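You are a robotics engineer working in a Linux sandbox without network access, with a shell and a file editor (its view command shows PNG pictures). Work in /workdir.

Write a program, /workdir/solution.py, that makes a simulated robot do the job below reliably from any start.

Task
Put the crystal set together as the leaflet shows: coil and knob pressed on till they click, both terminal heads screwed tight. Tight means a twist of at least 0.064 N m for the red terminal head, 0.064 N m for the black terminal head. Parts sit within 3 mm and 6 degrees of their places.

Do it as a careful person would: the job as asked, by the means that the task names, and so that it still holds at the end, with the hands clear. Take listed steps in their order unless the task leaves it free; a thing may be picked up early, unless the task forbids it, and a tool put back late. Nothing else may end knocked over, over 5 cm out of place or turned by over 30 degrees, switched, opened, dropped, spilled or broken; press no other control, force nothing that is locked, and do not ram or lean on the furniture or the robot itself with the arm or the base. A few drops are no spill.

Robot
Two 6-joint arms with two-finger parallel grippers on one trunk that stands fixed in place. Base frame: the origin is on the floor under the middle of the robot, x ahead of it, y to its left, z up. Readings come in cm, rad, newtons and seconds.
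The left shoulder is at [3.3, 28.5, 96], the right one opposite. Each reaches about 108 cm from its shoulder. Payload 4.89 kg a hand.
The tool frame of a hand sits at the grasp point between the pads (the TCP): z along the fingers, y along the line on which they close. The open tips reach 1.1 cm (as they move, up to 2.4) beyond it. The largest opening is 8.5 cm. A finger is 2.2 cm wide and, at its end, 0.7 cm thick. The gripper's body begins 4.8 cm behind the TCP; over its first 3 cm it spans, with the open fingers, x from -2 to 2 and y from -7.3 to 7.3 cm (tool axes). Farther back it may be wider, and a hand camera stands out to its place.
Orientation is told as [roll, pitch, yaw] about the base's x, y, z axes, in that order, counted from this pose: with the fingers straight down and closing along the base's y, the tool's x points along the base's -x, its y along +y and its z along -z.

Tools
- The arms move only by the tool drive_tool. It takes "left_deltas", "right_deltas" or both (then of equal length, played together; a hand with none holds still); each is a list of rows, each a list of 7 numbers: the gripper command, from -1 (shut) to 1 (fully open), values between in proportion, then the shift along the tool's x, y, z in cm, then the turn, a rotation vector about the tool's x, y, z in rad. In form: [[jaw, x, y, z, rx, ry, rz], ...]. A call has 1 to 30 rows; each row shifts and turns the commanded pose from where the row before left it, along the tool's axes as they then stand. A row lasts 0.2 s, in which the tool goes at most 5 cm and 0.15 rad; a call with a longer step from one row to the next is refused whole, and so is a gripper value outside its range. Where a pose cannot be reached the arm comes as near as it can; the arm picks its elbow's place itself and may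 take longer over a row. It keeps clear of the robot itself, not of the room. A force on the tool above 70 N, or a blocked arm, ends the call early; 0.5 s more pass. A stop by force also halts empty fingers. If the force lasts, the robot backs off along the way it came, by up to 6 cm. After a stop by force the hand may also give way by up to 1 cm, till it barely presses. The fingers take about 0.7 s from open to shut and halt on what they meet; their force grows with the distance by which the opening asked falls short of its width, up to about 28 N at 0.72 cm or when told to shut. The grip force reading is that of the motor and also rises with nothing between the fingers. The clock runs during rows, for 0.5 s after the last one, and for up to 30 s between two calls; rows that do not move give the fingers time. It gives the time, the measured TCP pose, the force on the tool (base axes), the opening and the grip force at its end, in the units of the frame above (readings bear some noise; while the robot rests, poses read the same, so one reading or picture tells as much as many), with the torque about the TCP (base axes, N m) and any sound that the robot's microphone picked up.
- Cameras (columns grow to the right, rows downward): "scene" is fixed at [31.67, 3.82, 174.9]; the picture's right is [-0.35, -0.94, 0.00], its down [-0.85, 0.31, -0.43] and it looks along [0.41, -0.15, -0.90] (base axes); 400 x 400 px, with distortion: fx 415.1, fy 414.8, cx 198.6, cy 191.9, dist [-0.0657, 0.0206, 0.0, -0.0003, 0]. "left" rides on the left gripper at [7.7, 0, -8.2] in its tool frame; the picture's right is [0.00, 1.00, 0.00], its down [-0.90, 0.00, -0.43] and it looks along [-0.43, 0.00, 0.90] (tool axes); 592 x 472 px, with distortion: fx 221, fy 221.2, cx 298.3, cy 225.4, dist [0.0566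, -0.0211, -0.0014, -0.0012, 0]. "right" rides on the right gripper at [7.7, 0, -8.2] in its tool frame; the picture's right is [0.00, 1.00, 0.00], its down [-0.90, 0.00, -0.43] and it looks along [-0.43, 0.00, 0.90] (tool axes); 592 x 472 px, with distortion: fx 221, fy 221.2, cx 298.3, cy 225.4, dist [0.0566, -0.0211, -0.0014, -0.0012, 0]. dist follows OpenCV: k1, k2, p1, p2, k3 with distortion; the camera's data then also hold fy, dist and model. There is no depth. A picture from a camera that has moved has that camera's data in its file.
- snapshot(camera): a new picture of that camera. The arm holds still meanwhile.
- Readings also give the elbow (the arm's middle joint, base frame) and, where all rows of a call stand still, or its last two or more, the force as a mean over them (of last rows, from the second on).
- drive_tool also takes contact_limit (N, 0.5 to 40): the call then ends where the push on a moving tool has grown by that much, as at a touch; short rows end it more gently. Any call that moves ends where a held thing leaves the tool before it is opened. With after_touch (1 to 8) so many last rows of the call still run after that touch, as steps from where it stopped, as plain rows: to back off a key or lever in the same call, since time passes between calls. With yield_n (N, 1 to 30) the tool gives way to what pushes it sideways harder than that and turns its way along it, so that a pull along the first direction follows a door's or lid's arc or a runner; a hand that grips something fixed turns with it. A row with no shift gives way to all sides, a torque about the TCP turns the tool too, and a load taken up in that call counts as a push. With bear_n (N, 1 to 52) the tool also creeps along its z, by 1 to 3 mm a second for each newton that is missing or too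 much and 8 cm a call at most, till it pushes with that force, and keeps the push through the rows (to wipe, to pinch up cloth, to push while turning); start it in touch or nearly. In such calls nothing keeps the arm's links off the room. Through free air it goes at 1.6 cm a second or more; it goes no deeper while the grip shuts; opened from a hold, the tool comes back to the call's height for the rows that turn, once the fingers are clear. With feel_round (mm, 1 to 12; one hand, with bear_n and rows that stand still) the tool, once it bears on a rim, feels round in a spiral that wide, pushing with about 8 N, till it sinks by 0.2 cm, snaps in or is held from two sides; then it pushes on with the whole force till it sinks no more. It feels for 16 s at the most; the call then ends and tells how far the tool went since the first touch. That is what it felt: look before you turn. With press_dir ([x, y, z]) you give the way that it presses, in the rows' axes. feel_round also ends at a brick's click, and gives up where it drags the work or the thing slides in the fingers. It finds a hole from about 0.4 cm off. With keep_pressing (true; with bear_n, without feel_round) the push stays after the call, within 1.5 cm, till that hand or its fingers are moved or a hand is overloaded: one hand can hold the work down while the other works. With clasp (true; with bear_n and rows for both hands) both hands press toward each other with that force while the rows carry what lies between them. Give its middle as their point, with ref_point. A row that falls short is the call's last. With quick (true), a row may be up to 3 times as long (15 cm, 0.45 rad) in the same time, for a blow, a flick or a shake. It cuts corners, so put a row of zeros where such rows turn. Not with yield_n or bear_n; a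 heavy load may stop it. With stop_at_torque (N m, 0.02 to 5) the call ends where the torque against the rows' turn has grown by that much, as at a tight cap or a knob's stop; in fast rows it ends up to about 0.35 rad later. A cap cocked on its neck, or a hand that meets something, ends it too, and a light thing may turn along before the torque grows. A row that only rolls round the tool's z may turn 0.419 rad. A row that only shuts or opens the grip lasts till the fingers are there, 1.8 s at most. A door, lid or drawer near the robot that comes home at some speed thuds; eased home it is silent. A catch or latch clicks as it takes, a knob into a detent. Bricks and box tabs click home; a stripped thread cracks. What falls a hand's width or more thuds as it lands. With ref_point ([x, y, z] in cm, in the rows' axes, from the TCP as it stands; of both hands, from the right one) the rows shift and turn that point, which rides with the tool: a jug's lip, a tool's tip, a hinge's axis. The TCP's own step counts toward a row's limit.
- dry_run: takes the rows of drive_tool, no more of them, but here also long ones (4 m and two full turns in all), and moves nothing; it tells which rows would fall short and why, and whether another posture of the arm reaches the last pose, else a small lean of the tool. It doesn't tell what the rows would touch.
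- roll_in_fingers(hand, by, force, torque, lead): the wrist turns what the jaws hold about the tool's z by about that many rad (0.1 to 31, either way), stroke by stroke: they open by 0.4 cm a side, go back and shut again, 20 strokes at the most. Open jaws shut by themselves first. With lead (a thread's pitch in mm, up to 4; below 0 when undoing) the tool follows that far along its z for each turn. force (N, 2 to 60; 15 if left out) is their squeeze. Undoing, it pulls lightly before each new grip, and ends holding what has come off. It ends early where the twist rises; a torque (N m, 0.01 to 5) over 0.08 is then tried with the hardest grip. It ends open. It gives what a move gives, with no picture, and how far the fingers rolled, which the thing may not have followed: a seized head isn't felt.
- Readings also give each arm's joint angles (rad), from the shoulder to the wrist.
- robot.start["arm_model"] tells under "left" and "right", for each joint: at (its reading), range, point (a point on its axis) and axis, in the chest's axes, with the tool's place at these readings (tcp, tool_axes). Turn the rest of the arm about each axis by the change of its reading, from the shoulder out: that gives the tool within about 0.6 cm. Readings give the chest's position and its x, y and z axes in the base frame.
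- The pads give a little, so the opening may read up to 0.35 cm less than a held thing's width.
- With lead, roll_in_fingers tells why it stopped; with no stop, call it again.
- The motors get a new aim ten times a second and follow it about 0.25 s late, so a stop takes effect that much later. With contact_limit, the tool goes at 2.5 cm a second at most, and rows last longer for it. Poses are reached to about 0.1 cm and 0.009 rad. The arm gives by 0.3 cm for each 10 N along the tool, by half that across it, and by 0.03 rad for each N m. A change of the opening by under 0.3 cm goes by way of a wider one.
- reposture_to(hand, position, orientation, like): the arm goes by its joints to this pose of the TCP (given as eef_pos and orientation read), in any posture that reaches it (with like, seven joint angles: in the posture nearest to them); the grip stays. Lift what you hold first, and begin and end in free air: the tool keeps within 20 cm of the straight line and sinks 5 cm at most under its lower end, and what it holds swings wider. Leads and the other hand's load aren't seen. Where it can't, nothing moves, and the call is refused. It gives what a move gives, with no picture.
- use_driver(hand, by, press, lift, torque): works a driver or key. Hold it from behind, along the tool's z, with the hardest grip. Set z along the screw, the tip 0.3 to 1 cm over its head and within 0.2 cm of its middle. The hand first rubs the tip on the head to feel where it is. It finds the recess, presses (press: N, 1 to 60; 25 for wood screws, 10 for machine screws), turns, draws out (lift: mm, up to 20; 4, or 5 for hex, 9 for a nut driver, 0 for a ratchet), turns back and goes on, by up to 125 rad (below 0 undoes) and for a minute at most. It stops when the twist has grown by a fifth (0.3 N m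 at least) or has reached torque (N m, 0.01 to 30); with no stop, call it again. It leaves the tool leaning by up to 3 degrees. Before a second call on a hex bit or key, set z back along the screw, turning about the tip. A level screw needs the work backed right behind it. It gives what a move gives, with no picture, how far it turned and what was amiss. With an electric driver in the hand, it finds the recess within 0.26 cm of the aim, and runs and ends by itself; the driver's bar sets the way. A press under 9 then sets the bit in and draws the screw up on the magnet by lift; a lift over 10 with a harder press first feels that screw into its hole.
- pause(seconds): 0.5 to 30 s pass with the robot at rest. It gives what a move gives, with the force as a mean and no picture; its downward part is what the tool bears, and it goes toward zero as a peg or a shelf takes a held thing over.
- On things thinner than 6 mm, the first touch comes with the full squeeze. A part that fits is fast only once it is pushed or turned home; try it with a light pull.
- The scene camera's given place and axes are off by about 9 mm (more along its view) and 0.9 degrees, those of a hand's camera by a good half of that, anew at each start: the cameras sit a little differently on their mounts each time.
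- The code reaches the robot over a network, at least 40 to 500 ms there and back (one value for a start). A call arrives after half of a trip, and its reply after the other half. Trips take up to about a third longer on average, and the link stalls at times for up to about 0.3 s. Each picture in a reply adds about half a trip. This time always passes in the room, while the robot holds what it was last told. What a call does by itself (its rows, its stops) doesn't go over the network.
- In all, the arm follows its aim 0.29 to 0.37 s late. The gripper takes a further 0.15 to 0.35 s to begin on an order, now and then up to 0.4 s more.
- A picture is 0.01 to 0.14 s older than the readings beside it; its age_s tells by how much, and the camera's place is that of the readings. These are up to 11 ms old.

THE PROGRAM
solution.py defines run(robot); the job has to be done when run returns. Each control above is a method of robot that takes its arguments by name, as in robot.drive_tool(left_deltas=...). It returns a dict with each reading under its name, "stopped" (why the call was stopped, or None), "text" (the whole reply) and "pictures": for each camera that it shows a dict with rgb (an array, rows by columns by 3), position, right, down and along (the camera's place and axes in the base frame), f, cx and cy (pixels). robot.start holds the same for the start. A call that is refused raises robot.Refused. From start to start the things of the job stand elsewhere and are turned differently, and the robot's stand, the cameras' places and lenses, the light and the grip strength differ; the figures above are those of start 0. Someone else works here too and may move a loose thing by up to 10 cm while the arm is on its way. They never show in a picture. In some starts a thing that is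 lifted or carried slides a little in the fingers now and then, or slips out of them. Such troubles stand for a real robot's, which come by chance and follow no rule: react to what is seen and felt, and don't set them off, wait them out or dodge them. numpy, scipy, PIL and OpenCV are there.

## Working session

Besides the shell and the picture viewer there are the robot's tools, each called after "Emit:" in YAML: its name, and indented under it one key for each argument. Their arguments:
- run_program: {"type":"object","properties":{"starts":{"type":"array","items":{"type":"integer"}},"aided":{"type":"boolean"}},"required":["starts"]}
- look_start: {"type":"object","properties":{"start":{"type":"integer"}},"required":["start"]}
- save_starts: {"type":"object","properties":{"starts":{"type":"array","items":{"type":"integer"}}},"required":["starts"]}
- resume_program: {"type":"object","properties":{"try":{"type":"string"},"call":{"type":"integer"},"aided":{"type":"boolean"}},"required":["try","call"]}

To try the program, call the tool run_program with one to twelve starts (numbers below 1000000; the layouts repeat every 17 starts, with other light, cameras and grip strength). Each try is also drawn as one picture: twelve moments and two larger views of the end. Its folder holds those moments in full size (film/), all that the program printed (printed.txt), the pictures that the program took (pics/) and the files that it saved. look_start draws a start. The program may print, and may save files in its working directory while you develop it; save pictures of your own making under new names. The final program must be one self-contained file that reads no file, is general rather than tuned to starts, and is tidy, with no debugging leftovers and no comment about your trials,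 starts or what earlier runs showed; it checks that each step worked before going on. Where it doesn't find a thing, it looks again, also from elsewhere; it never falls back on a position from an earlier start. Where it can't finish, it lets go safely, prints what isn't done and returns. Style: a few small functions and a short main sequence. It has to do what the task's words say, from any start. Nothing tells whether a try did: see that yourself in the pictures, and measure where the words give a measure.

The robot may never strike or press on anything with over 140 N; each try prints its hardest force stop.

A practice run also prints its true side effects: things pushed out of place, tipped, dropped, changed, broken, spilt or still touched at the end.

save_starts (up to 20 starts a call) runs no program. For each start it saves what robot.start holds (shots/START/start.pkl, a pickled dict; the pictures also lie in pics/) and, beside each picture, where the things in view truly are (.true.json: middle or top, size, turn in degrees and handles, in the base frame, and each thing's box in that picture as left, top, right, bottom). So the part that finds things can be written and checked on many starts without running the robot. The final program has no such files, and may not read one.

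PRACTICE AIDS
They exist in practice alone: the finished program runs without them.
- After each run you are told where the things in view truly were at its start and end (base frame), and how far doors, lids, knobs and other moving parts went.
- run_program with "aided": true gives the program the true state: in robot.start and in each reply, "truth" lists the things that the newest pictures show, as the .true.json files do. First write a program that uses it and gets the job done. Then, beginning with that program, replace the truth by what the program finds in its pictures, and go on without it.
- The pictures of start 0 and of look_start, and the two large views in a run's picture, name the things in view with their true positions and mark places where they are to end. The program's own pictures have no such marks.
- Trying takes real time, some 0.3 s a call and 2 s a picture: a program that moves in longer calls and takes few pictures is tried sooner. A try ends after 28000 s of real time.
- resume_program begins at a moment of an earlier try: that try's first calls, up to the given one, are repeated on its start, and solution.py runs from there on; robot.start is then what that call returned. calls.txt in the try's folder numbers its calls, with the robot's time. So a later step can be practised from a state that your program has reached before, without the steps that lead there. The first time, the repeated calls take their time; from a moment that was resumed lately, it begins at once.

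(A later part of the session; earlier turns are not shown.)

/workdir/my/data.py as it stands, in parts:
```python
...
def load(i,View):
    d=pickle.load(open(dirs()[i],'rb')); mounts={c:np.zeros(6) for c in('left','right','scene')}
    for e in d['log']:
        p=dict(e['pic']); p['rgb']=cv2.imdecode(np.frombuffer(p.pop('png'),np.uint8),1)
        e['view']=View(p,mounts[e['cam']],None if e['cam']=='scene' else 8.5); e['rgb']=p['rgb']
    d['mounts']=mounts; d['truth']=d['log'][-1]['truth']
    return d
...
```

View /workdir/my/scenes.png

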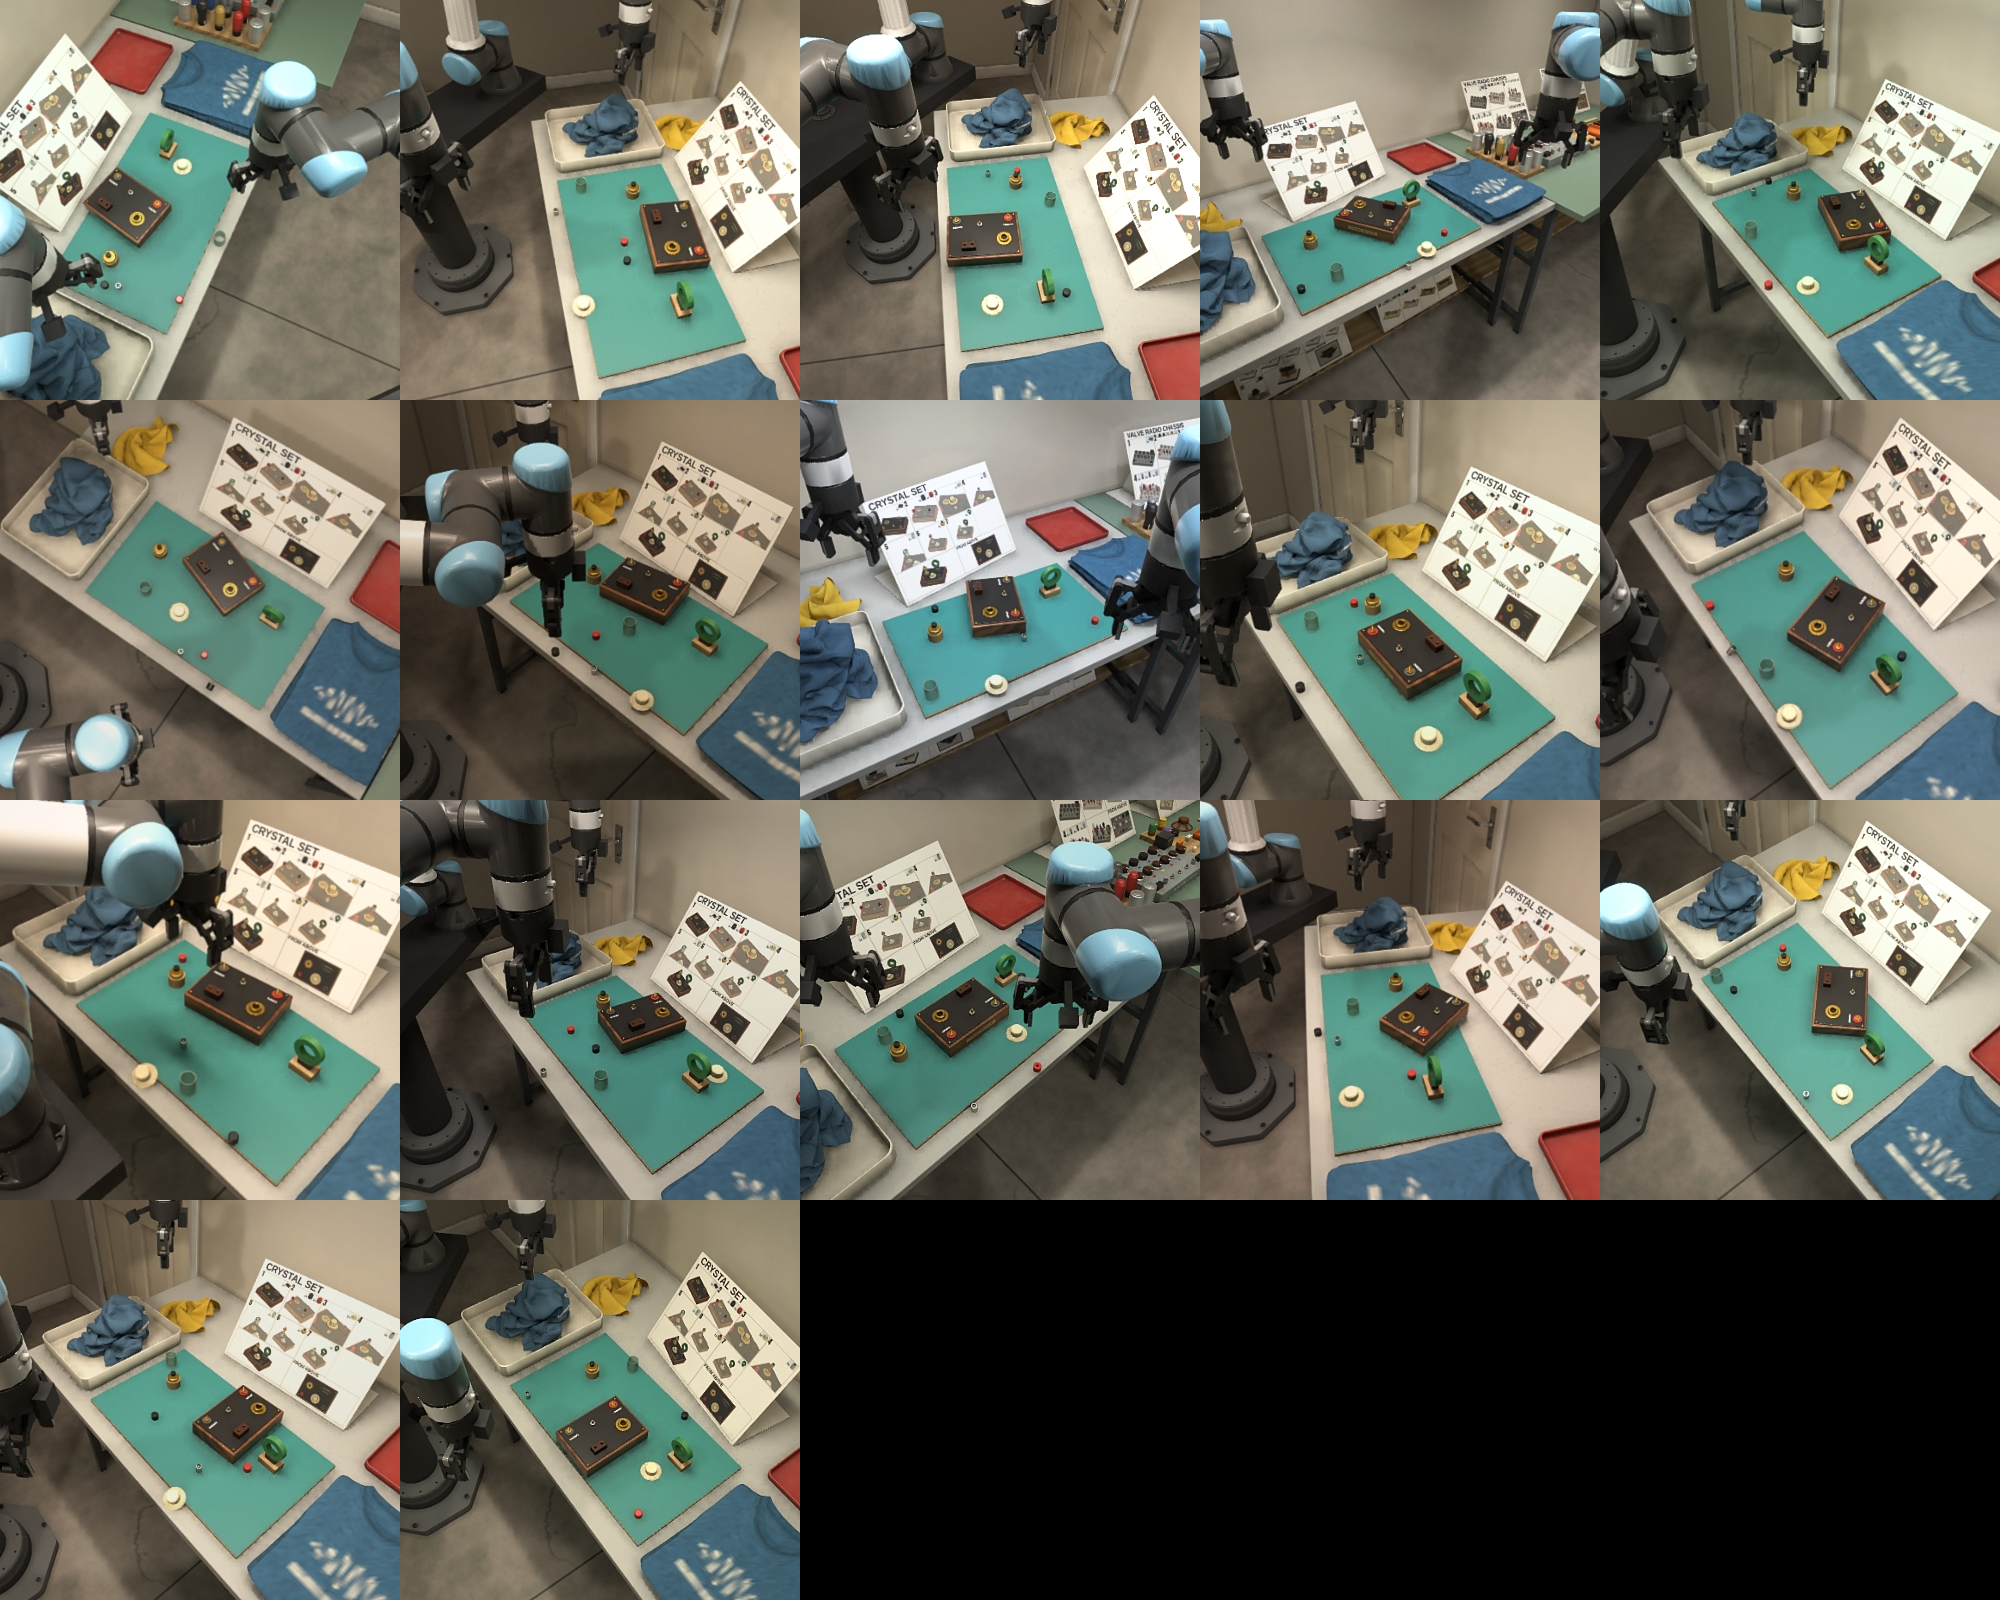

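View /workdir/start0/pics/000_right.png

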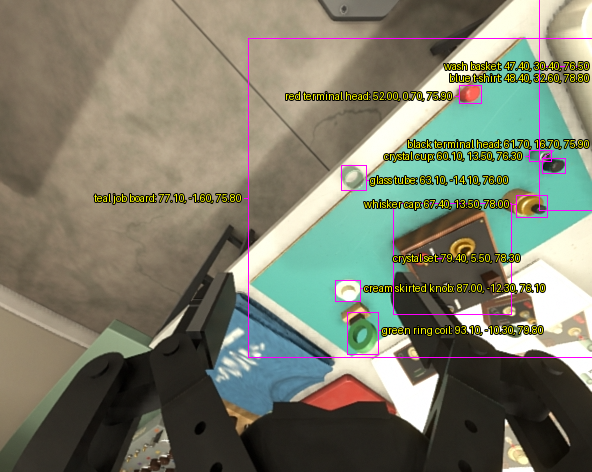

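```bash
cd /workdir; ls runs; cat my/e6.py; cat my/e7.py; python3 -c "
import json
d=json.load(open('shots/0/pics/000_scene.true.json'))
for t in d['things']: print(t)
"
```

```text
002_start1
004_start8
005_start8
006_start8
007_start8
008_start1
008_start2
008_start3
009_start25
009_start5
009_start8
010_start25
010_start5
010_start8
011_start34
011_start35
012_start34
012_start35
013_start36
013_start37
013_start38
013_start39
013_start40
013_start41
013_start42
013_start43
013_start44
013_start45
013_start46
013_start49
014_start47
014_start48
014_start50
B=np.array([79.10,.47,0]); YB=np.radians(-45.55)
def W(l,z): return B+Rz(YB)@[l[0],l[1],z]
h='right'
def pick(b,n,zt,w,R,squeeze=-1):
    c=np.array(b.tru(n)['centre'])
    b.move(h,[c[0],c[1],90],R,jaw(w+2))
    t=b.tru(n); c=np.array(t['centre'])
    if 'coil' in n: c=c-R[:,2]*1.2
    b.move(h,[c[0],c[1],zt+3],R)
    b.move(h,[c[0],c[1],zt],R,step=1)
    r=b.drive(h,[[squeeze,0,0,0,0,0,0]]); b.show('grip')
    p,Q=b.pose(h)
    b.move(h,b.cmd[h][0]+[0,0,13],R,step=2)
    off=Q.T@(np.array([t['centre'][0],t['centre'][1],t['foot_top_z'][0]])-p); off[1]=0
    return off
def varA(b):
    R=Rz(np.radians(-70))@R0
    off=pick(b,'red terminal head',77.8,1.9,R)
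    R=Rz(np.radians(0))@R0
    b.move(h,W((-6.8,-4.4),85)-R@off,R)
    b.move(h,W((-6.8,-4.4),82)-R@off,R)
    b.drive(h,[[-1,0,0,.2,0,0,0]]*15,contact_limit=2); b.show('down')
    op=jaw(2.9); cl=jaw(1.6)
    b.drive(h,[[op,0,0,0,0,0,0]])
    b.move(h,W((-6.8,-4.4),83.55),R)
    b.drive(h,[[op,0,0,0,0,0,-.4]]*7)
    for i in range(9):
        b.drive(h,[[cl,0,0,0,0,0,0]]); b.show('shut')
        n=0
        r=b.drive(h,[[cl,0,0,.005,0,0,.39]]*13,stop_at_torque=0.06); b.show('turn')
        if r['stopped']: break
        b.drive(h,[[op,0,0,0,0,0,0]])
        b.drive(h,[[op,0,0,0,0,0,-.39]]*13)
        if i%2: b.tru('red terminal head')
    b.drive(h,[[op,0,0,0,0,0,0]]); b.show('open')
    b.tru('red terminal head'); b.tru('crystal set')
    b.move(h,b.cmd[h][0],Rz(np.radians(100))@R0)
    b.drive(h,[[-1,0,0,0,0,0,0]]); b.show('hard')
    for i in range(14):
        b.drive(h,[[-1,0,0,0,0,0,.08]]+[[-1,0,0,0,0,0,0]]*3); b.show('step')
        if i%3==2: b.tru('red terminal head'); b.tru('crystal set')
    b.drive(h,[[op,0,0,0,0,0,0]]); b.move(h,b.cmd[h][0]+[0,0,8],b.cmd[h][1])
def put(b,n,l,z0,off,R,w,press=0):
    b.move(h,W(l,z0+4)-R@off,R)
    b.move(h,W(l,z0+.5)-R@off,R); b.snap(h,n[:5]+'_above')
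    d=R.T@[0,0,-1]; j=b.jaw[h]
    b.drive(h,[[j,*(d*.15),0,0,0]]*25,contact_limit=3); b.show('down'); print('  foot',b.pose(h)[0]+b.pose(h)[1]@off)
    if press:
        for i in range(8):
            r=b.drive(h,[[j,*(d*.15),0,0,0]]+[[j,0,0,0,0,0,0]]*2); b.show('press')
            if r[h+'_force'][2]>press: break
        b.move(h,b.pose(h)[0],R); 
    b.snap(h,n[:5]+'_in')
    b.drive(h,[[jaw(w+1.2),0,0,0,0,0,0]]); b.move(h,b.cmd[h][0]+[0,0,7],R,step=2)
    b.tru(n); b.tru('crystal set')
def varB(b):
    R=R0
    off=pick(b,'cream skirted knob',78.0,3,R); put(b,'cream skirted knob',(.8,-2.8),81.4,off,R,3,35)
    R=Rz(np.radians(45))@R0
    off=pick(b,'crystal cup',78.8,1.4,R); put(b,'crystal cup',(-5.2,1.8),80.6,off,R,1.4)
    R=R0
    off=pick(b,'glass tube',79.6,3.1,R); put(b,'glass tube',(-5.2,1.8),82,off,R,3.1)
    off=pick(b,'whisker cap',80.2,3.2,R); put(b,'whisker cap',(-5.2,1.8),84,off,R,3.2)
    R=Rz(np.radians(-46))@Ry(-.3)@R0
    off=pick(b,'green ring coil',82.5,1.6,R); put(b,'green ring coil',(3.78,3.8),81.4,off,R,1.6,35)
    b.move(h,W((0,0),90),R0); b.snap(h,'final')
def varC(b):
    global h
    h='left'
    t=b.tru('crystal set'); Y=np.radians(t['yaw']); c=np.array(t['centre']); c[2]=82.6
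    p=c+Rz(Y)@[3.78,3.8,0]; R=Rz(Y-np.pi)@R0
    b.move(h,p+[0,0,8],R,jaw(4)); b.move(h,p,R,step=2); b.drive(h,[[-1,0,0,0,0,0,0]]); b.show('grip',h)
    d=R.T@np.array([-.9,.0,0])
    for i in range(3):
        b.drive(h,[[-1,*(d*.5),0,0,0]]*3); b.show('drag',h)
    b.tru('crystal set')
    b.drive(h,[[-1,0,0,0,0,0,.05]]*4); b.show('turn',h); b.tru('crystal set')
    for i in range(3):
        b.drive(h,[[-1,0,0,-.3,0,0,0]]+[[-1,0,0,0,0,0,0]]*3); b.show('lift',h)
    b.tru('crystal set')
    b.drive(h,[[-1,0,0,.3,0,0,0]]*3); b.drive(h,[[jaw(4),0,0,0,0,0,0]]);
    b.move(h,b.cmd[h][0]+[0,0,8],b.cmd[h][1])
    b.move(h,c+Rz(Y)@[3.78,3.8,0]+[-4,0,8],R); t=b.tru('crystal set'); Y=np.radians(t['yaw']); c=np.array(t['centre']); c[2]=82.6
    p=c+Rz(Y)@[3.78,3.8,0]; R=Rz(Y-np.pi)@R0
    b.move(h,p+[0,0,8],R,jaw(4)); b.move(h,p,R,step=2); b.drive(h,[[-1,0,0,0,0,0,0]])
    b.move(h,p+[-5,-1,0],R,step=.7); b.show('drag',h); b.drive(h,[[jaw(4),0,0,0,0,0,0]]); b.move(h,b.cmd[h][0]+[0,0,8],b.cmd[h][1])
def run(robot):
    b=Bot(robot)
    T={t['name']:t for t in robot.start['truth']}
    if T['crystal set']['centre'][0]>85: varC(b)
    else:
        b.move('left',[45,40,105],R0)
        (varA if abs(robot.start['right_eef_pos'][0]-64.45)<.05 else varB)(b)
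    print(' '*1500)

def pick(a,n,zt,w,R,back=0,gap=0):
    c=np.array(tru(a.robot,n,1)['centre'])
    def at(c,z): return Pose(np.array([c[0],c[1],z])-R[:,2]*back,R)
    a.go(at(c,90),gap=w+1.6)
    t=tru(a.robot,n,1); c=np.array(t['centre'])
    a.go(at(c,zt+3)); a.go(at(c,zt),step=1,still=1); a.set_gap(gap); show(a,'grip')
    off=a.tool.R.T@(np.array([c[0],c[1],t['foot_top_z'][0]])-a.tool.p); off[1]=0
    a.go(within_reach(a.side,a.aim.shifted(UP*4)),step=1.5); a.go(within_reach(a.side,a.aim.shifted(UP*9)))
    return off
def lean_screw(robot,L,Rr):
    a=L; Rr.go(Pose([35,-55,110],tool_axes(0)))
    t=tru(robot,'crystal set'); base=Pose([t['centre'][0],t['centre'][1],0],turn('z',math.radians(t['yaw'])))
    lean=math.radians(33); post=base.apply([-6.8,-4.4,0])
    R=tool_axes(-.6,lean)
    off=pick(a,'red terminal head',75.1+.8,1.9,R,back=2.25)
    hold=lambda yaw,z: Pose(post+UP*z-tool_axes(yaw,lean)@off,tool_axes(yaw,lean))
    ok=[y for y in np.arange(-2,2,.05) if reaches('left',hold(y,81))]; print(ok[0],ok[-1])
    y0=(ok[0]+ok[-1])/2
    a.go(hold(y0,86)); a.go(hold(y0,82),still=1); show(a,'above'); print(a.read('joint angles'),arm_state('left',a.tool))
    d=list(a.aim.R.T@-UP)
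    a.drive([a.aim]*2,bear_n=6,press_dir=d); show(a,'bear'); print('foot',a.tool.apply(off),post)
    if a.tool.apply(off)[2]>81.15:
        a.drive([a.aim]*2,bear_n=8,press_dir=d,feel_round=3); show(a,'feel'); print('foot',a.tool.apply(off))
    a.set_gap(2.9); tru(robot,'red terminal head')
    z=80.9
    for i in range(9):
        n=math.ceil((ok[-1]-ok[0])/.14)
        a.drive([hold(y,z) for y in np.linspace(y0,ok[-1],n+1)[1:]]+[hold(ok[-1],z)]); y0=ok[0]
        a.set_gap(1.6); show(a,'shut')
        st=a.drive([hold(y,z) for y in np.linspace(ok[-1],ok[0],n+1)[1:]],touching=True,stop_at_torque=.08); show(a,'turn')
        z-=(ok[-1]-ok[0])/6.28*.08
        a.set_gap(2.9)
        if st: y0=math.atan2(-a.aim.R[0,1],a.aim.R[1,1])
        if i%3==2: tru(robot,'red terminal head'); tru(robot,'crystal set')
    a.go(within_reach('left',a.aim.shifted(UP*5)))
BASE=Pose([79.10,.45,0],turn('z',math.radians(-45.55)))
def insert(a,n,l,z0,off,R,w,err,force,feel=0):
    at=lambda z: Pose(BASE.apply([*l,z])-R@off+err,R)
    a.go(at(z0+6)); a.go(at(z0+.4),still=1); snap(a.robot,a.side,n[:5]+'_above')
    d=list(R.T@-UP)
    a.drive([a.aim]*2,bear_n=5,press_dir=d); show(a,'bear'); print('  foot',a.tool.apply(off))
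    if feel:
        a.drive([a.aim]*2,bear_n=8,press_dir=d,feel_round=feel); show(a,'feel'); print('  foot',a.tool.apply(off))
    for f in force:
        a.drive([a.aim]*3,bear_n=f,press_dir=d); show(a,f'bear{f}'); print('  foot',a.tool.apply(off))
    a.drive([a.aim]*2); show(a,'rest')
    a.set_gap(w+1.2); show(a,'open'); a.go(a.aim.shifted(UP*8),step=2); print(a.aim.p,a.tool.p)
    tru(a.robot,n); tru(a.robot,'crystal set')
def var_a(robot,L,a):
    L.go(Pose([35,55,110],tool_axes(0)))
    R=tool_axes(.8)
    off=pick(a,'crystal cup',78.65,1.4,R); insert(a,'crystal cup',(-5.2,1.8),80.6,off,R,1.4,np.array([.2,.1,0]),[],3)
    R=tool_axes(math.radians(44),.3)
    off=pick(a,'green ring coil',81.2,6,R,back=.8); snap(robot,'right','coil_rim'); insert(a,'green ring coil',(3.78,3.8),81.4,off,R,6,np.zeros(3),[10,15,20,28])
def var_b(robot,L,a):
    for k,(g,yaw) in enumerate([(2,0),(2,1.57),(5,1.57),(8.5,1.57)]):
        a.go(Pose([55,-18,105],tool_axes(yaw)),gap=g)
        if k==0: L.go(Pose([55,8,106],tool_axes(-1.57,1.1)))
        snap(robot,'left',f'grip{k}')
    L.go(Pose([35,55,110],tool_axes(0)))
    R=tool_axes(math.radians(-46),.3)
    off=pick(a,'green ring coil',82.4,1.6,R,back=1.2); insert(a,'green ring coil',(3.78,3.8),81.4,off,R,1.6,np.array([.15,.15,0]),[10,15,20,28],3)
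def run(robot):
    L,R=Arm(robot,'left'),Arm(robot,'right')
    T={t['name']:t for t in robot.start['truth']}
    if T['crystal set']['centre'][0]>85: lean_screw(robot,L,R)
    else: (var_b if abs(robot.start['right_eef_pos'][0]-64.45)<.05 else var_a)(robot,L,R)
    print(' '*1500)
{'name': 'crystal set', 'centre': [79.4, 5.5, 78.3], 'size': [19.0, 13.6, 6.4], 'yaw': 33.0, 'tilt': 0, 'foot_top_z': [75.1, 81.5], 'box': [83, 167, 172, 249]}
{'name': 'crystal cup', 'centre': [60.1, 13.5, 76.3], 'size': [1.4, 1.4, 2.4], 'yaw': -116.0, 'tilt': 0, 'foot_top_z': [75.1, 77.4], 'box': [115, 282, 122, 290]}
{'name': 'glass tube', 'centre': [63.1, -14.1, 76.0], 'size': [3.1, 3.0, 4.0], 'yaw': -86.0, 'tilt': 0, 'foot_top_z': [74.0, 78.0], 'box': [213, 230, 226, 247]}
{'name': 'whisker cap', 'centre': [67.4, 13.5, 78.0], 'size': [3.2, 3.2, 4.2], 'yaw': -44.0, 'tilt': 0, 'foot_top_z': [75.9, 80.1], 'box': [103, 250, 116, 264]}
{'name': 'green ring coil', 'centre': [93.1, -10.3, 79.8], 'size': [6.0, 1.6, 8.8], 'yaw': -44.0, 'tilt': 0, 'foot_top_z': [75.4, 84.2], 'box': [160, 128, 174, 153]}
{'name': 'cream skirted knob', 'centre': [87.0, -12.3, 76.1], 'size': [5.2, 5.2, 2.0], 'yaw': -109.0, 'tilt': 0, 'foot_top_z': [75.1, 77.1], 'box': [173, 159, 192, 174]}
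{'name': 'red terminal head', 'centre': [52.0, 0.7, 75.9], 'size': [1.9, 1.9, 1.6], 'yaw': -41.0, 'tilt': 0, 'foot_top_z': [75.1, 76.7], 'box': [175, 295, 184, 304]}
{'name': 'black terminal head', 'centre': [61.7, 16.7, 75.9], 'size': [1.9, 1.9, 1.6], 'yaw': 88.0, 'tilt': 0, 'foot_top_z': [75.1, 76.7], 'box': [100, 280, 109, 290]}
{'name': 'blue t-shirt', 'centre': [48.4, 32.6, 78.8], 'corners': [[33.4, 26.6, 75.1], [47.2, 19.4, 74.6], [58.2, 33.4, 80.5], [47.0, 44.0, 74.7]], 'top_z': 88.8, 'box': [5, 313, 111, 405]}
{'name': 'wash basket', 'centre': [47.4, 30.4, 76.5], 'size': [35.0, 27.0, 5.0], 'yaw': -135.0, 'tilt': 0, 'foot_top_z': [74.0, 79.0], 'box': [-14, 290, 156, 405]}
{'name': 'teal job board', 'centre': [77.1, -1.6, 75.8], 'size': [56.0, 33.0, 3.7], 'yaw': -44.0, 'tilt': 0, 'foot_top_z': [74.0, 77.7], 'box': [62, 113, 249, 335]}
```

View /workdir/my/leaf.png

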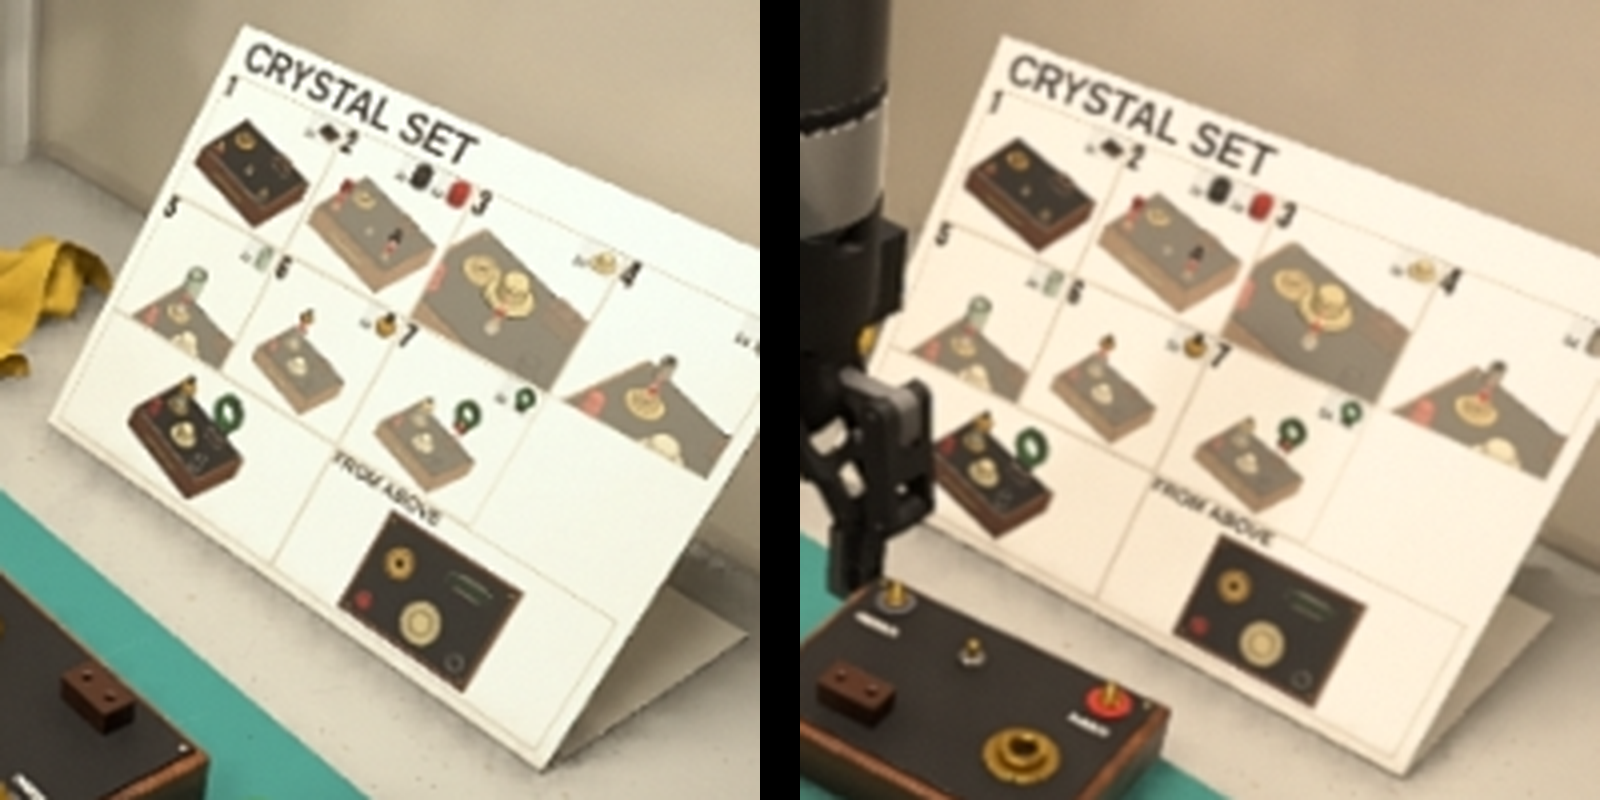

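```bash
cd /workdir; cut -c1-260 runs/010_start8/printed.txt | head -70; echo; cut -c1-260 runs/010_start25/printed.txt | head -40; cut -c1-220 runs/010_start5/printed.txt | head -30
```

```text
grip 25.9 93.09 -9.76 83.45 F -0.1 -0.2 0.7 T -0.02 -0.04 -0.03 gap 1.37 23.5 
bear 33.0 84.28 0.96 89.57 F 0.4 -0.5 -0.3 T 0.0 0.0 0.01 gap 1.37 24.1 
  foot [84.57698226  0.62984939 81.51918243]
feel 38.6 84.13 0.85 88.43 F 0.2 -0.7 1.0 T -0.03 -0.05 -0.01 gap 1.37 23.6 the right tool went since the first touch: [-0.15, -0.14, -1.01] stopped in row 2 (right hand): it sank and bears again, or is held from two sides; the commanded pose is now t 
  foot [84.48938566  0.32278017 80.39223025]
bear10 40.0 84.12 0.86 88.40 F -1.6 -1.3 9.3 T -0.14 0.06 -0.01 gap 1.37 23.6 
  foot [84.49112328  0.32162005 80.36350351]
bear15 41.4 84.10 0.80 88.06 F -1.6 -0.4 10.3 T -0.02 0.04 0.0 gap 1.37 23.8 
  foot [84.48237962  0.27248365 80.02331078]
bear20 42.8 84.13 0.78 87.94 F -2.0 -2.1 18.5 T -0.08 0.14 0.01 gap 1.37 23.8 heard: snap snap
  foot [84.53941465  0.25645454 79.90438296]
bear28 44.1 84.18 0.72 87.86 F -2.8 -4.0 26.6 T -0.17 0.03 -0.01 gap 1.37 23.7 
  foot [84.63312878  0.17179486 79.82837459]
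rest 45.3 84.18 0.72 87.86 F -2.0 -4.5 27.1 T -0.14 0.04 -0.01 gap 1.37 23.5 
open 47.5 84.18 0.70 87.86 F 0.9 0.7 -0.6 T 0.0 0.0 0.02 gap 2.77 0.1 
[84.16  0.62 94.2 ] [84.16  0.62 94.2 ]
  truth ('green ring coil', [84.5, 0.3, 84.3], -46.0, 0, [79.9, 88.7])
  truth ('crystal set', [79.1, 0.4, 78.3], -46.0, 0, [75.1, 81.5])
                                                                                                                                                                                                                                                                    

grip 11.8 69.43 -2.75 78.57 F -1.4 -0.5 0.6 T 0.01 -0.04 0.01 gap 1.4 36.2 
bear 20.1 77.18 5.52 84.09 F -0.1 0.1 -0.4 T 0.0 -0.01 0.02 gap 1.4 35.8 
  foot [77.19179068  5.52215059 80.61983238]
feel 26.7 76.77 5.40 83.18 F -0.4 0.0 1.9 T -0.01 0.02 0.0 gap 1.4 36.0 the right tool went since the first touch: [-0.42, -0.12, -0.9] stopped in row 2 (right hand): it sank and bears again, or is held from two sides; the commanded pose is now t 
  foot [76.77197637  5.40202682 79.70981284]
rest 28.1 76.77 5.40 83.18 F -1.1 0.2 0.6 T -0.02 0.04 0.0 gap 1.4 35.5 
open 30.0 76.77 5.40 83.18 F -1.0 0.4 -0.2 T -0.01 0.01 0.0 gap 2.64 0.0 
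[76.92  5.24 91.16] [76.92  5.24 91.16]
  truth ('crystal cup', [76.8, 5.4, 80.9], -178.0, 0, [79.7, 82.0])
  truth ('crystal set', [79.1, 0.4, 78.3], -46.0, 0, [75.1, 81.5])
grip 42.6 93.04 -10.23 81.95 F 1.5 -1.8 2.0 T -0.08 -0.06 -0.01 gap 5.97 35.5 
bear 51.5 84.00 0.15 88.07 F -0.1 0.0 -1.2 T 0.01 0.01 0.03 gap 5.97 35.9 
  foot [84.24263355  0.4005664  81.5197218 ]
bear10 53.2 84.07 0.13 87.10 F 2.6 -0.4 3.5 T -0.02 -0.17 -0.01 gap 5.97 35.8 
  foot [84.36746613  0.38966607 80.55233732]
bear15 54.8 84.04 0.13 86.81 F 0.4 -1.4 11.2 T -0.08 -0.01 -0.02 gap 5.97 35.9 
  foot [84.37331032  0.37119152 80.26335735]
bear20 56.4 84.07 0.11 86.43 F 1.7 -1.5 15.1 T -0.01 0.01 -0.01 gap 5.97 36.0 heard: snap snap
  foot [84.40394938  0.3694575  79.8840884 ]
bear28 58.0 84.16 0.08 86.32 F -1.1 -1.6 23.9 T 0.08 -0.04 -0.01 gap 5.97 36.2 
  foot [84.54047582  0.36656176 79.77775882]
rest 59.5 84.16 0.08 86.32 F -0.3 -1.3 24.1 T 0.06 -0.04 -0.01 gap 5.97 36.2 
open 62.0 84.16 0.08 86.32 F -0.2 1.2 0.1 T 0.01 -0.01 0.01 gap 7.27 0.1 
[84.05  0.13 92.75] [84.05  0.13 92.75]
  truth ('green ring coil', [84.4, 0.3, 84.3], -46.0, 0, [79.9, 88.7])
  truth ('crystal set', [79.1, 0.4, 78.3], -46.0, 0, [75.1, 81.5])
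                                                                                                                                                                                                                                                                    
  truth ('crystal set', [90.8, 10.5, 78.3], 115.0, 0, [75.1, 81.5])
grip 11.7 80.68 -9.29 77.74 F 0.4 0.8 -0.7 T -0.03 -0.01 0.0 gap 1.88 29.0 
-1.3499999999999994 0.6000000000000023
above 17.8 96.44 6.63 84.69 F -0.1 0.1 -0.4 T -0.01 0.01 0.0 gap 1.88 28.9 
[0.211, 1.117, 0.0, 0.85, 2.543, 1.48, -0.134] (74.43872186582826, -0.13427405385619484, np.float64(0.08952076970312273))
bear 19.1 96.45 6.59 84.23 F -0.7 -0.2 0.2 T -0.01 -0.01 -0.01 gap 1.88 28.7 
foot [97.55605363  6.14617982 81.59222906] [97.66155844  6.1966274   0.        ]
feel 25.4 96.35 6.59 83.50 F -3.9 0.4 0.6 T 0.02 0.01 -0.03 gap 1.88 29.2 the left tool went since the first touch: [-0.09, 0.0, -0.02] stopped in row 2 (left hand): it sank and bears again, or is held from two sides; th
foot [97.48118302  6.14527062 80.87306123]
  truth ('red terminal head', [97.5, 6.1, 81.7], -47.0, 0, [80.9, 82.5])
shut 32.8 96.80 5.64 83.52 F 0.7 0.3 -0.2 T 0.02 0.0 -0.03 gap 1.88 10.9 
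turn 36.5 97.30 7.24 83.53 F -2.4 -1.3 -0.5 T 0.0 0.08 -0.03 gap 1.84 10.7 
shut 43.4 96.60 5.65 83.51 F -3.3 2.8 2.2 T 0.09 0.07 0.07 gap 1.84 8.2 
turn 47.1 97.39 7.29 83.51 F -1.9 1.5 1.5 T -0.02 0.06 -0.01 gap 1.87 8.2 
shut 53.9 96.70 5.51 83.42 F -4.1 3.8 0.5 T 0.0 0.03 0.05 gap 1.89 11.0 
turn 57.5 97.46 7.25 83.44 F -0.9 -1.9 -0.3 T -0.04 0.09 0.0 gap 1.89 10.9 
  truth ('red terminal head', [97.7, 6.1, 81.6], -24.0, 0, [80.8, 82.5])
  truth ('crystal set', [90.9, 10.4, 78.3], 115.0, 0, [75.1, 81.5])
shut 64.9 96.83 5.52 83.26 F -0.4 0.2 -0.8 T -0.01 -0.01 0.0 gap 1.87 10.7 
turn 68.6 97.42 7.32 83.26 F -2.7 0.4 -4.9 T 0.09 0.12 0.01 gap 1.87 10.5 
shut 75.9 96.69 5.56 83.43 F -2.4 2.3 0.8 T 0.06 0.05 0.04 gap 1.86 11.1 
turn 79.7 97.47 7.32 83.40 F 1.4 0.3 0.3 T -0.05 -0.03 0.04 gap 1.85 10.5 
shut 86.4 96.76 5.47 83.30 F 0.5 0.1 0.3 T 0.02 0.0 -0.01 gap 1.87 8.2 
turn 90.0 97.52 7.23 83.29 F 4.0 -2.9 0.8 T -0.07 -0.04 0.03 gap 1.83 8.1 
  truth ('red terminal head', [97.8, 6.1, 81.6], 0.0, 0, [80.7, 82.4])
  truth ('crystal set', [90.9, 10.4, 78.3], 115.0, 0, [75.1, 81.5])
shut 97.6 96.86 5.50 83.23 F 0.7 -0.5 0.1 T -0.01 -0.02 0.0 gap 1.88 11.1 
turn 101.3 97.40 7.27 83.25 F 0.5 -0.9 -4.6 T 0.07 0.04 -0.01 gap 1.88 11.3 
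shut 108.6 96.65 5.52 83.36 F -3.2 3.7 0.3 T 0.04 0.07 0.04 gap 1.87 10.8 
turn 112.3 97.41 7.35 83.34 F 0.0 0.8 2.3 T -0.01 -0.01 0.05 gap 1.87 11.2 
```

```bash
cd /workdir; for d in runs/009_start*; do echo $d; grep -c . $d/printed.txt; done; cut -c1-200 runs/009_start8/printed.txt | tail -48; echo;  cut -c1-200 runs/009_start25/printed.txt | tail -60
```

```text
runs/009_start25
52
runs/009_start5
15
runs/009_start8
50
grip 9.9 [63.52, 15.33, 77.73] [-0.003, 0.002, -1.225] F [1.1, 1.0, 0.3] T [0.02, -0.03, 0.02] gap 1.86 23.9 []
down 18.0 [71.23, 2.24, 83.32] [0.0, 0.0, 0.003] F [1.1, 0.0, 0.6] T [-0.02, -0.02, 0.04] gap 1.86 24.3 ['stopped in row 9 (right hand): the force on the tool changed by as much as was asked; the ']
shut 23.9 [71.22, 2.23, 83.56] [0.003, -0.002, 2.798] F [0.6, -0.1, -0.4] T [-0.02, -0.01, -0.04] gap 1.86 9.3 []
turn 27.2 [71.2, 2.25, 83.49] [-0.002, 0.002, -2.274] F [0.1, 0.4, 2.4] T [0.0, -0.01, 0.03] gap 1.86 9.0 []
shut 33.8 [71.26, 2.22, 83.41] [-0.002, -0.004, 2.805] F [0.7, -0.6, 0.5] T [-0.07, -0.02, 0.0] gap 1.9 9.3 []
turn 37.2 [71.22, 2.29, 83.35] [-0.002, 0.002, -2.274] F [-0.2, 0.3, 1.0] T [-0.02, -0.02, 0.0] gap 1.9 8.5 []
  truth ('red terminal head', [71.2, 2.2, 81.6], 96.0, 0, [80.8, 82.4])
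shut 43.5 [71.29, 2.22, 83.35] [0.004, -0.002, 2.803] F [0.6, 0.0, -0.6] T [0.0, 0.0, 0.0] gap 1.87 9.1 []
turn 46.9 [71.26, 2.29, 83.3] [-0.004, 0.005, -2.269] F [0.0, 2.5, 2.4] T [0.03, -0.01, -0.02] gap 1.87 9.6 []
shut 53.2 [71.23, 2.27, 83.11] [0.0, -0.003, 2.801] F [0.1, -1.1, 0.6] T [0.01, -0.01, -0.02] gap 1.86 9.9 []
turn 56.6 [71.21, 2.27, 83.03] [-0.005, 0.0, -2.274] F [-2.5, 1.0, 0.5] T [-0.01, -0.02, -0.01] gap 1.86 9.2 []
  truth ('red terminal head', [71.2, 2.3, 81.5], -124.0, 0, [80.6, 82.3])
shut 63.2 [71.27, 2.23, 83.04] [0.003, 0.002, 2.801] F [0.2, 0.6, -0.8] T [0.02, 0.0, 0.0] gap 1.86 6.8 []
turn 66.6 [71.24, 2.3, 83.01] [0.0, 0.005, -2.271] F [0.0, 3.1, -0.2] T [0.05, 0.0, 0.05] gap 1.86 7.3 []
shut 72.7 [71.21, 2.24, 82.97] [-0.002, -0.003, 2.803] F [-0.3, -0.1, 0.2] T [0.0, 0.0, 0.01] gap 1.88 8.9 []
turn 76.0 [71.18, 2.26, 82.91] [0.002, 0.005, -2.274] F [-0.5, -0.2, 4.6] T [0.01, -0.01, 0.0] gap 1.88 8.8 []
  truth ('red terminal head', [71.2, 2.3, 81.3], 15.0, 0, [80.5, 82.2])
shut 83.0 [71.25, 2.21, 82.76] [-0.002, -0.003, 2.799] F [0.4, 0.0, -0.9] T [0.01, -0.01, 0.02] gap 1.89 8.6 []
turn 86.4 [71.23, 2.28, 82.7] [-0.002, 0.0, -2.272] F [2.1, 0.6, 2.4] T [0.03, 0.0, 0.0] gap 1.89 8.8 []
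shut 92.5 [71.23, 2.25, 82.57] [0.002, -0.002, 2.803] F [-0.3, 0.6, 0.1] T [0.05, 0.01, 0.01] gap 1.86 6.8 []
turn 94.5 [71.26, 2.29, 82.56] [0.002, -0.003, 0.696] F [0.2, 0.4, 1.0] T [0.02, 0.02, -0.03] gap 1.91 8.9 ['stopped in row 8 (right hand): the torque grew by the amount asked; the commanded pose is '
open 95.9 [71.17, 2.27, 82.52] [0.002, -0.003, 0.728] F [-0.3, -0.6, -0.6] T [0.0, 0.02, -0.01] gap 2.91 0.2 []
  truth ('red terminal head', [71.2, 2.2, 81.2], -40.0, 0, [80.4, 82.1])
  truth ('crystal set', [79.1, 0.4, 78.3], -46.0, 0, [75.1, 81.5])
hard 100.4 [71.19, 2.26, 82.5] [0.002, -0.002, 1.773] F [-0.5, -0.1, 0.1] T [0.0, -0.03, 0.07] gap 1.85 23.5 []
step 102.0 [71.19, 2.25, 82.5] [0.0, -0.002, 1.696] F [0.7, 0.4, -0.8] T [0.02, 0.01, 0.04] gap 1.85 23.8 []
step 103.5 [71.19, 2.26, 82.48] [-0.002, -0.001, 1.621] F [-0.8, -0.6, -0.8] T [0.01, -0.05, 0.23] gap 1.85 23.9 []
step 105.1 [71.19, 2.26, 82.48] [-0.002, -0.002, 1.543] F [-0.6, -0.1, 0.5] T [-0.02, 0.01, 0.18] gap 1.83 23.5 []
  truth ('red terminal head', [71.2, 2.2, 81.2], -44.0, 0, [80.4, 82.1])
  truth ('crystal set', [79.1, 0.4, 78.3], -46.0, 0, [75.1, 81.5])
step 107.1 [71.18, 2.25, 82.46] [0.0, -0.002, 1.461] F [-0.6, -0.2, -0.1] T [0.0, 0.01, 0.17] gap 1.88 24.0 []
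step 108.6 [71.18, 2.25, 82.45] [0.0, 0.0, 1.382] F [0.8, 0.5, -0.2] T [-0.04, 0.05, 0.15] gap 1.88 23.9 []
step 110.2 [71.18, 2.25, 82.45] [0.0, 0.001, 1.3] F [0.5, 0.8, 0.4] T [0.01, -0.02, 0.07] gap 1.88 23.9 []
  truth ('red terminal head', [71.2, 2.2, 81.2], -43.0, 0, [80.4, 82.1])
  truth ('crystal set', [79.1, 0.4, 78.3], -46.0, 0, [75.1, 81.5])
step 112.2 [71.18, 2.25, 82.45] [0.0, 0.0, 1.217] F [0.8, 0.6, 0.0] T [-0.01, 0.0, 0.12] gap 1.88 23.6 []
step 113.8 [71.18, 2.25, 82.45] [0.0, 0.0, 1.138] F [0.6, 0.1, 0.3] T [-0.03, 0.03, 0.11] gap 1.84 23.7 []
step 116.3 [71.18, 2.24, 82.45] [0.0, 0.0, 1.058] F [-0.4, 0.9, 0.4] T [0.0, 0.0, 0.1] gap 1.84 24.1 []
  truth ('red terminal head', [71.2, 2.2, 81.2], -43.0, 0, [80.4, 82.1])
  truth ('crystal set', [79.1, 0.4, 78.3], -46.0, 0, [75.1, 81.5])
step 118.2 [71.19, 2.25, 82.46] [0.0, 0.0, 0.981] F [-0.6, 0.2, -0.4] T [0.02, 0.01, 0.12] gap 1.91 23.5 []
step 119.8 [71.17, 2.23, 82.46] [0.0, 0.002, 0.901] F [-1.2, -0.9, -1.3] T [-0.04, 0.08, 0.1] gap 1.91 23.9 []
step 121.4 [71.21, 2.28, 82.46] [0.002, 0.002, 0.822] F [-0.4, -1.0, 0.5] T [0.03, 0.0, 0.17] gap 1.91 23.6 []
  truth ('red terminal head', [71.2, 2.2, 81.2], -44.0, 0, [80.4, 82.1])
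  truth ('crystal set', [79.1, 0.4, 78.3], -46.0, 0, [75.1, 81.5])
step 123.4 [71.22, 2.28, 82.46] [0.002, 0.002, 0.744] F [0.6, 0.5, 0.4] T [-0.05, 0.0, 0.09] gap 1.91 23.9 []
step 124.9 [71.23, 2.28, 82.46] [0.0, 0.002, 0.658] F [0.9, 0.3, -0.2] T [-0.02, -0.08, 0.07] gap 1.91 23.6 []
                                                                                                                                                                                                        

  truth ('cream skirted knob', [85.8, -18.4, 76.1], -91.0, 0, [75.1, 77.1])
  truth ('cream skirted knob', [85.8, -18.4, 76.1], -91.0, 0, [75.1, 77.1])
grip 11.0 [85.77, -18.42, 77.95] [0.0, 0.0, 0.0] F [-0.6, -0.1, -0.4] T [0.0, -0.01, 0.02] gap 3.02 35.9 []
down 19.8 [77.64, -2.1, 83.85] [0.0, 0.0, 0.0] F [-0.6, -0.9, -0.3] T [-0.04, -0.01, 0.0] gap 3.02 35.9 ['stopped in row 9 (right hand): the force on the tool changed by as much as was asked; the ']
  foot [77.67 -2.1  81.  ]
press 21.4 [77.67, -2.1, 83.81] [-0.002, 0.004, 0.0] F [-2.8, -2.5, 1.6] T [-0.04, 0.07, -0.01] gap 3.02 35.8 []
press 23.1 [77.63, -2.08, 83.6] [-0.001, 0.0, 0.0] F [0.6, -2.6, 0.2] T [-0.05, -0.02, 0.01] gap 3.02 35.4 []
press 24.7 [77.65, -2.09, 83.45] [0.0, 0.0, 0.0] F [0.6, -1.1, 0.5] T [-0.02, -0.01, 0.01] gap 3.02 36.0 []
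press 26.4 [77.62, -2.09, 83.27] [-0.001, -0.002, 0.0] F [0.9, -3.2, 1.6] T [-0.06, -0.04, -0.02] gap 3.02 36.0 []
press 28.1 [77.64, -2.1, 83.25] [-0.001, 0.002, 0.0] F [-2.1, -2.5, 2.3] T [-0.01, 0.03, 0.03] gap 3.02 36.0 []
press 29.7 [77.63, -2.11, 83.16] [0.0, 0.0, 0.0] F [-1.0, -1.7, 3.6] T [-0.05, 0.02, 0.01] gap 3.02 35.5 ['heard: snap']
press 31.3 [77.63, -2.11, 83.16] [0.0, -0.002, 0.0] F [0.1, -3.9, 5.3] T [-0.04, 0.04, -0.03] gap 3.02 35.4 []
press 32.9 [77.63, -2.11, 83.16] [0.0, -0.002, 0.0] F [-1.9, -2.3, 8.5] T [-0.06, 0.1, 0.01] gap 3.02 35.5 []
  truth ('cream skirted knob', [77.6, -2.1, 81.3], -91.0, 0, [80.3, 82.3])
  truth ('crystal set', [79.1, 0.4, 78.3], -46.0, 0, [75.1, 81.5])
  truth ('crystal cup', [69.5, -2.8, 76.3], -178.0, 0, [75.1, 77.4])
  truth ('crystal cup', [69.5, -2.8, 76.3], -178.0, 0, [75.1, 77.4])
grip 49.0 [69.55, -2.74, 78.31] [0.002, -0.002, 0.785] F [-0.1, -0.4, 0.8] T [-0.04, 0.0, 0.0] gap 1.41 35.6 []
down 57.3 [76.82, 5.61, 83.72] [0.002, 0.0, 0.785] F [-0.6, -1.5, 0.4] T [-0.03, 0.03, 0.01] gap 1.41 35.4 ['stopped in row 8 (right hand): the force on the tool changed by as much as was asked; the '
  foot [76.75590123  5.55502736 80.51018902]
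  truth ('crystal cup', [76.4, 5.2, 81.3], -164.0, 29, [79.9, 82.7])
  truth ('crystal set', [79.1, 0.4, 78.3], -46.0, 0, [75.1, 81.5])
  truth ('glass tube', [56.0, 6.0, 77.1], 21.0, 0, [75.1, 79.1])
  truth ('glass tube', [56.0, 6.0, 77.1], 21.0, 0, [75.1, 79.1])
grip 71.5 [55.93, 6.16, 79.67] [0.002, -0.002, 0.002] F [-0.8, -0.3, 0.5] T [0.02, -0.01, 0.03] gap 3.08 35.7 []
down 80.1 [76.86, 5.09, 86.55] [0.002, -0.002, 0.002] F [0.0, 0.1, -0.4] T [-0.02, -0.04, 0.0] gap 3.08 35.8 ['stopped in row 6 (right hand): the force on the tool changed by as much as was asked; the
  foot [76.92966076  5.09927894 81.98033856]
  truth ('glass tube', [76.7, 5.3, 81.9], 23.0, 0, [79.9, 83.9])
  truth ('crystal set', [79.1, 0.4, 78.3], -46.0, 0, [75.1, 81.5])
  truth ('whisker cap', [68.3, 14.4, 78.0], -46.0, 0, [75.9, 80.1])
  truth ('whisker cap', [68.3, 14.4, 78.0], -46.0, 0, [75.9, 80.1])
grip 93.6 [68.61, 14.3, 80.06] [0.005, -0.002, 0.002] F [-2.2, 1.3, 3.7] T [-0.01, 0.05, -0.04] gap 3.21 35.4 []
down 104.5 [77.09, 5.43, 86.27] [0.002, 0.003, 0.002] F [-0.3, -1.2, 0.3] T [0.0, -0.03, 0.05] gap 3.21 35.9 ['stopped in row 20 (right hand): the force on the tool changed by as much as was asked; th
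  foot [76.75938727  5.43765843 82.11115821]
  truth ('whisker cap', [76.8, 5.5, 84.2], -46.0, 0, [82.1, 86.3])
  truth ('crystal set', [79.1, 0.4, 78.3], -46.0, 0, [75.1, 81.5])
  truth ('green ring coil', [93.4, -10.1, 79.8], -46.0, 0, [75.4, 84.2])
  truth ('green ring coil', [93.4, -10.1, 79.8], -46.0, 0, [75.4, 84.2])
grip 118.0 [93.09, -9.78, 82.41] [0.002, -0.302, -0.799] F [0.6, 0.7, 0.0] T [0.01, -0.07, 0.02] gap 1.38 35.8 []
down 126.7 [84.11, 0.64, 87.92] [0.003, -0.302, -0.801] F [0.7, 0.4, -1.3] T [0.06, -0.06, -0.01] gap 1.38 36.1 ['stopped in row 9 (right hand): the force on the tool changed by as much as was asked; 
  foot [84.43477858  0.33434527 80.91004429]
press 128.3 [84.07, 0.62, 87.96] [0.007, -0.303, -0.801] F [1.9, 0.8, 1.8] T [0.07, -0.16, 0.02] gap 1.38 35.6 []
press 130.0 [84.09, 0.64, 87.96] [0.005, -0.303, -0.801] F [1.0, 0.3, 2.3] T [0.0, -0.12, -0.04] gap 1.38 36.1 []
press 131.7 [84.1, 0.64, 87.91] [0.003, -0.303, -0.801] F [1.4, -1.0, 3.4] T [0.0, -0.02, 0.04] gap 1.38 35.7 []
press 133.4 [84.1, 0.66, 87.61] [0.002, -0.304, -0.801] F [0.3, 0.0, 2.7] T [0.01, -0.06, 0.01] gap 1.38 35.7 []
press 135.0 [84.1, 0.67, 87.57] [0.004, -0.304, -0.801] F [0.5, 0.0, 3.3] T [0.0, -0.03, 0.03] gap 1.38 36.2 []
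press 136.7 [84.11, 0.66, 87.51] [0.004, -0.304, -0.801] F [0.8, -0.3, 6.1] T [-0.08, -0.03, -0.02] gap 1.38 36.0 []
press 138.3 [84.1, 0.66, 87.46] [0.003, -0.306, -0.801] F [0.4, -0.6, 6.5] T [-0.05, -0.01, -0.04] gap 1.38 36.3 []
press 140.0 [84.09, 0.66, 87.44] [0.003, -0.306, -0.801] F [0.4, -0.2, 6.9] T [-0.06, -0.03, -0.03] gap 1.38 35.3 []
  truth ('green ring coil', [84.4, 0.3, 84.8], -46.0, 0, [80.4, 89.2])
  truth ('crystal set', [79.1, 0.4, 78.3], -46.0, 0, [75.1, 81.5])
                                                                                                                                                                                                        
```

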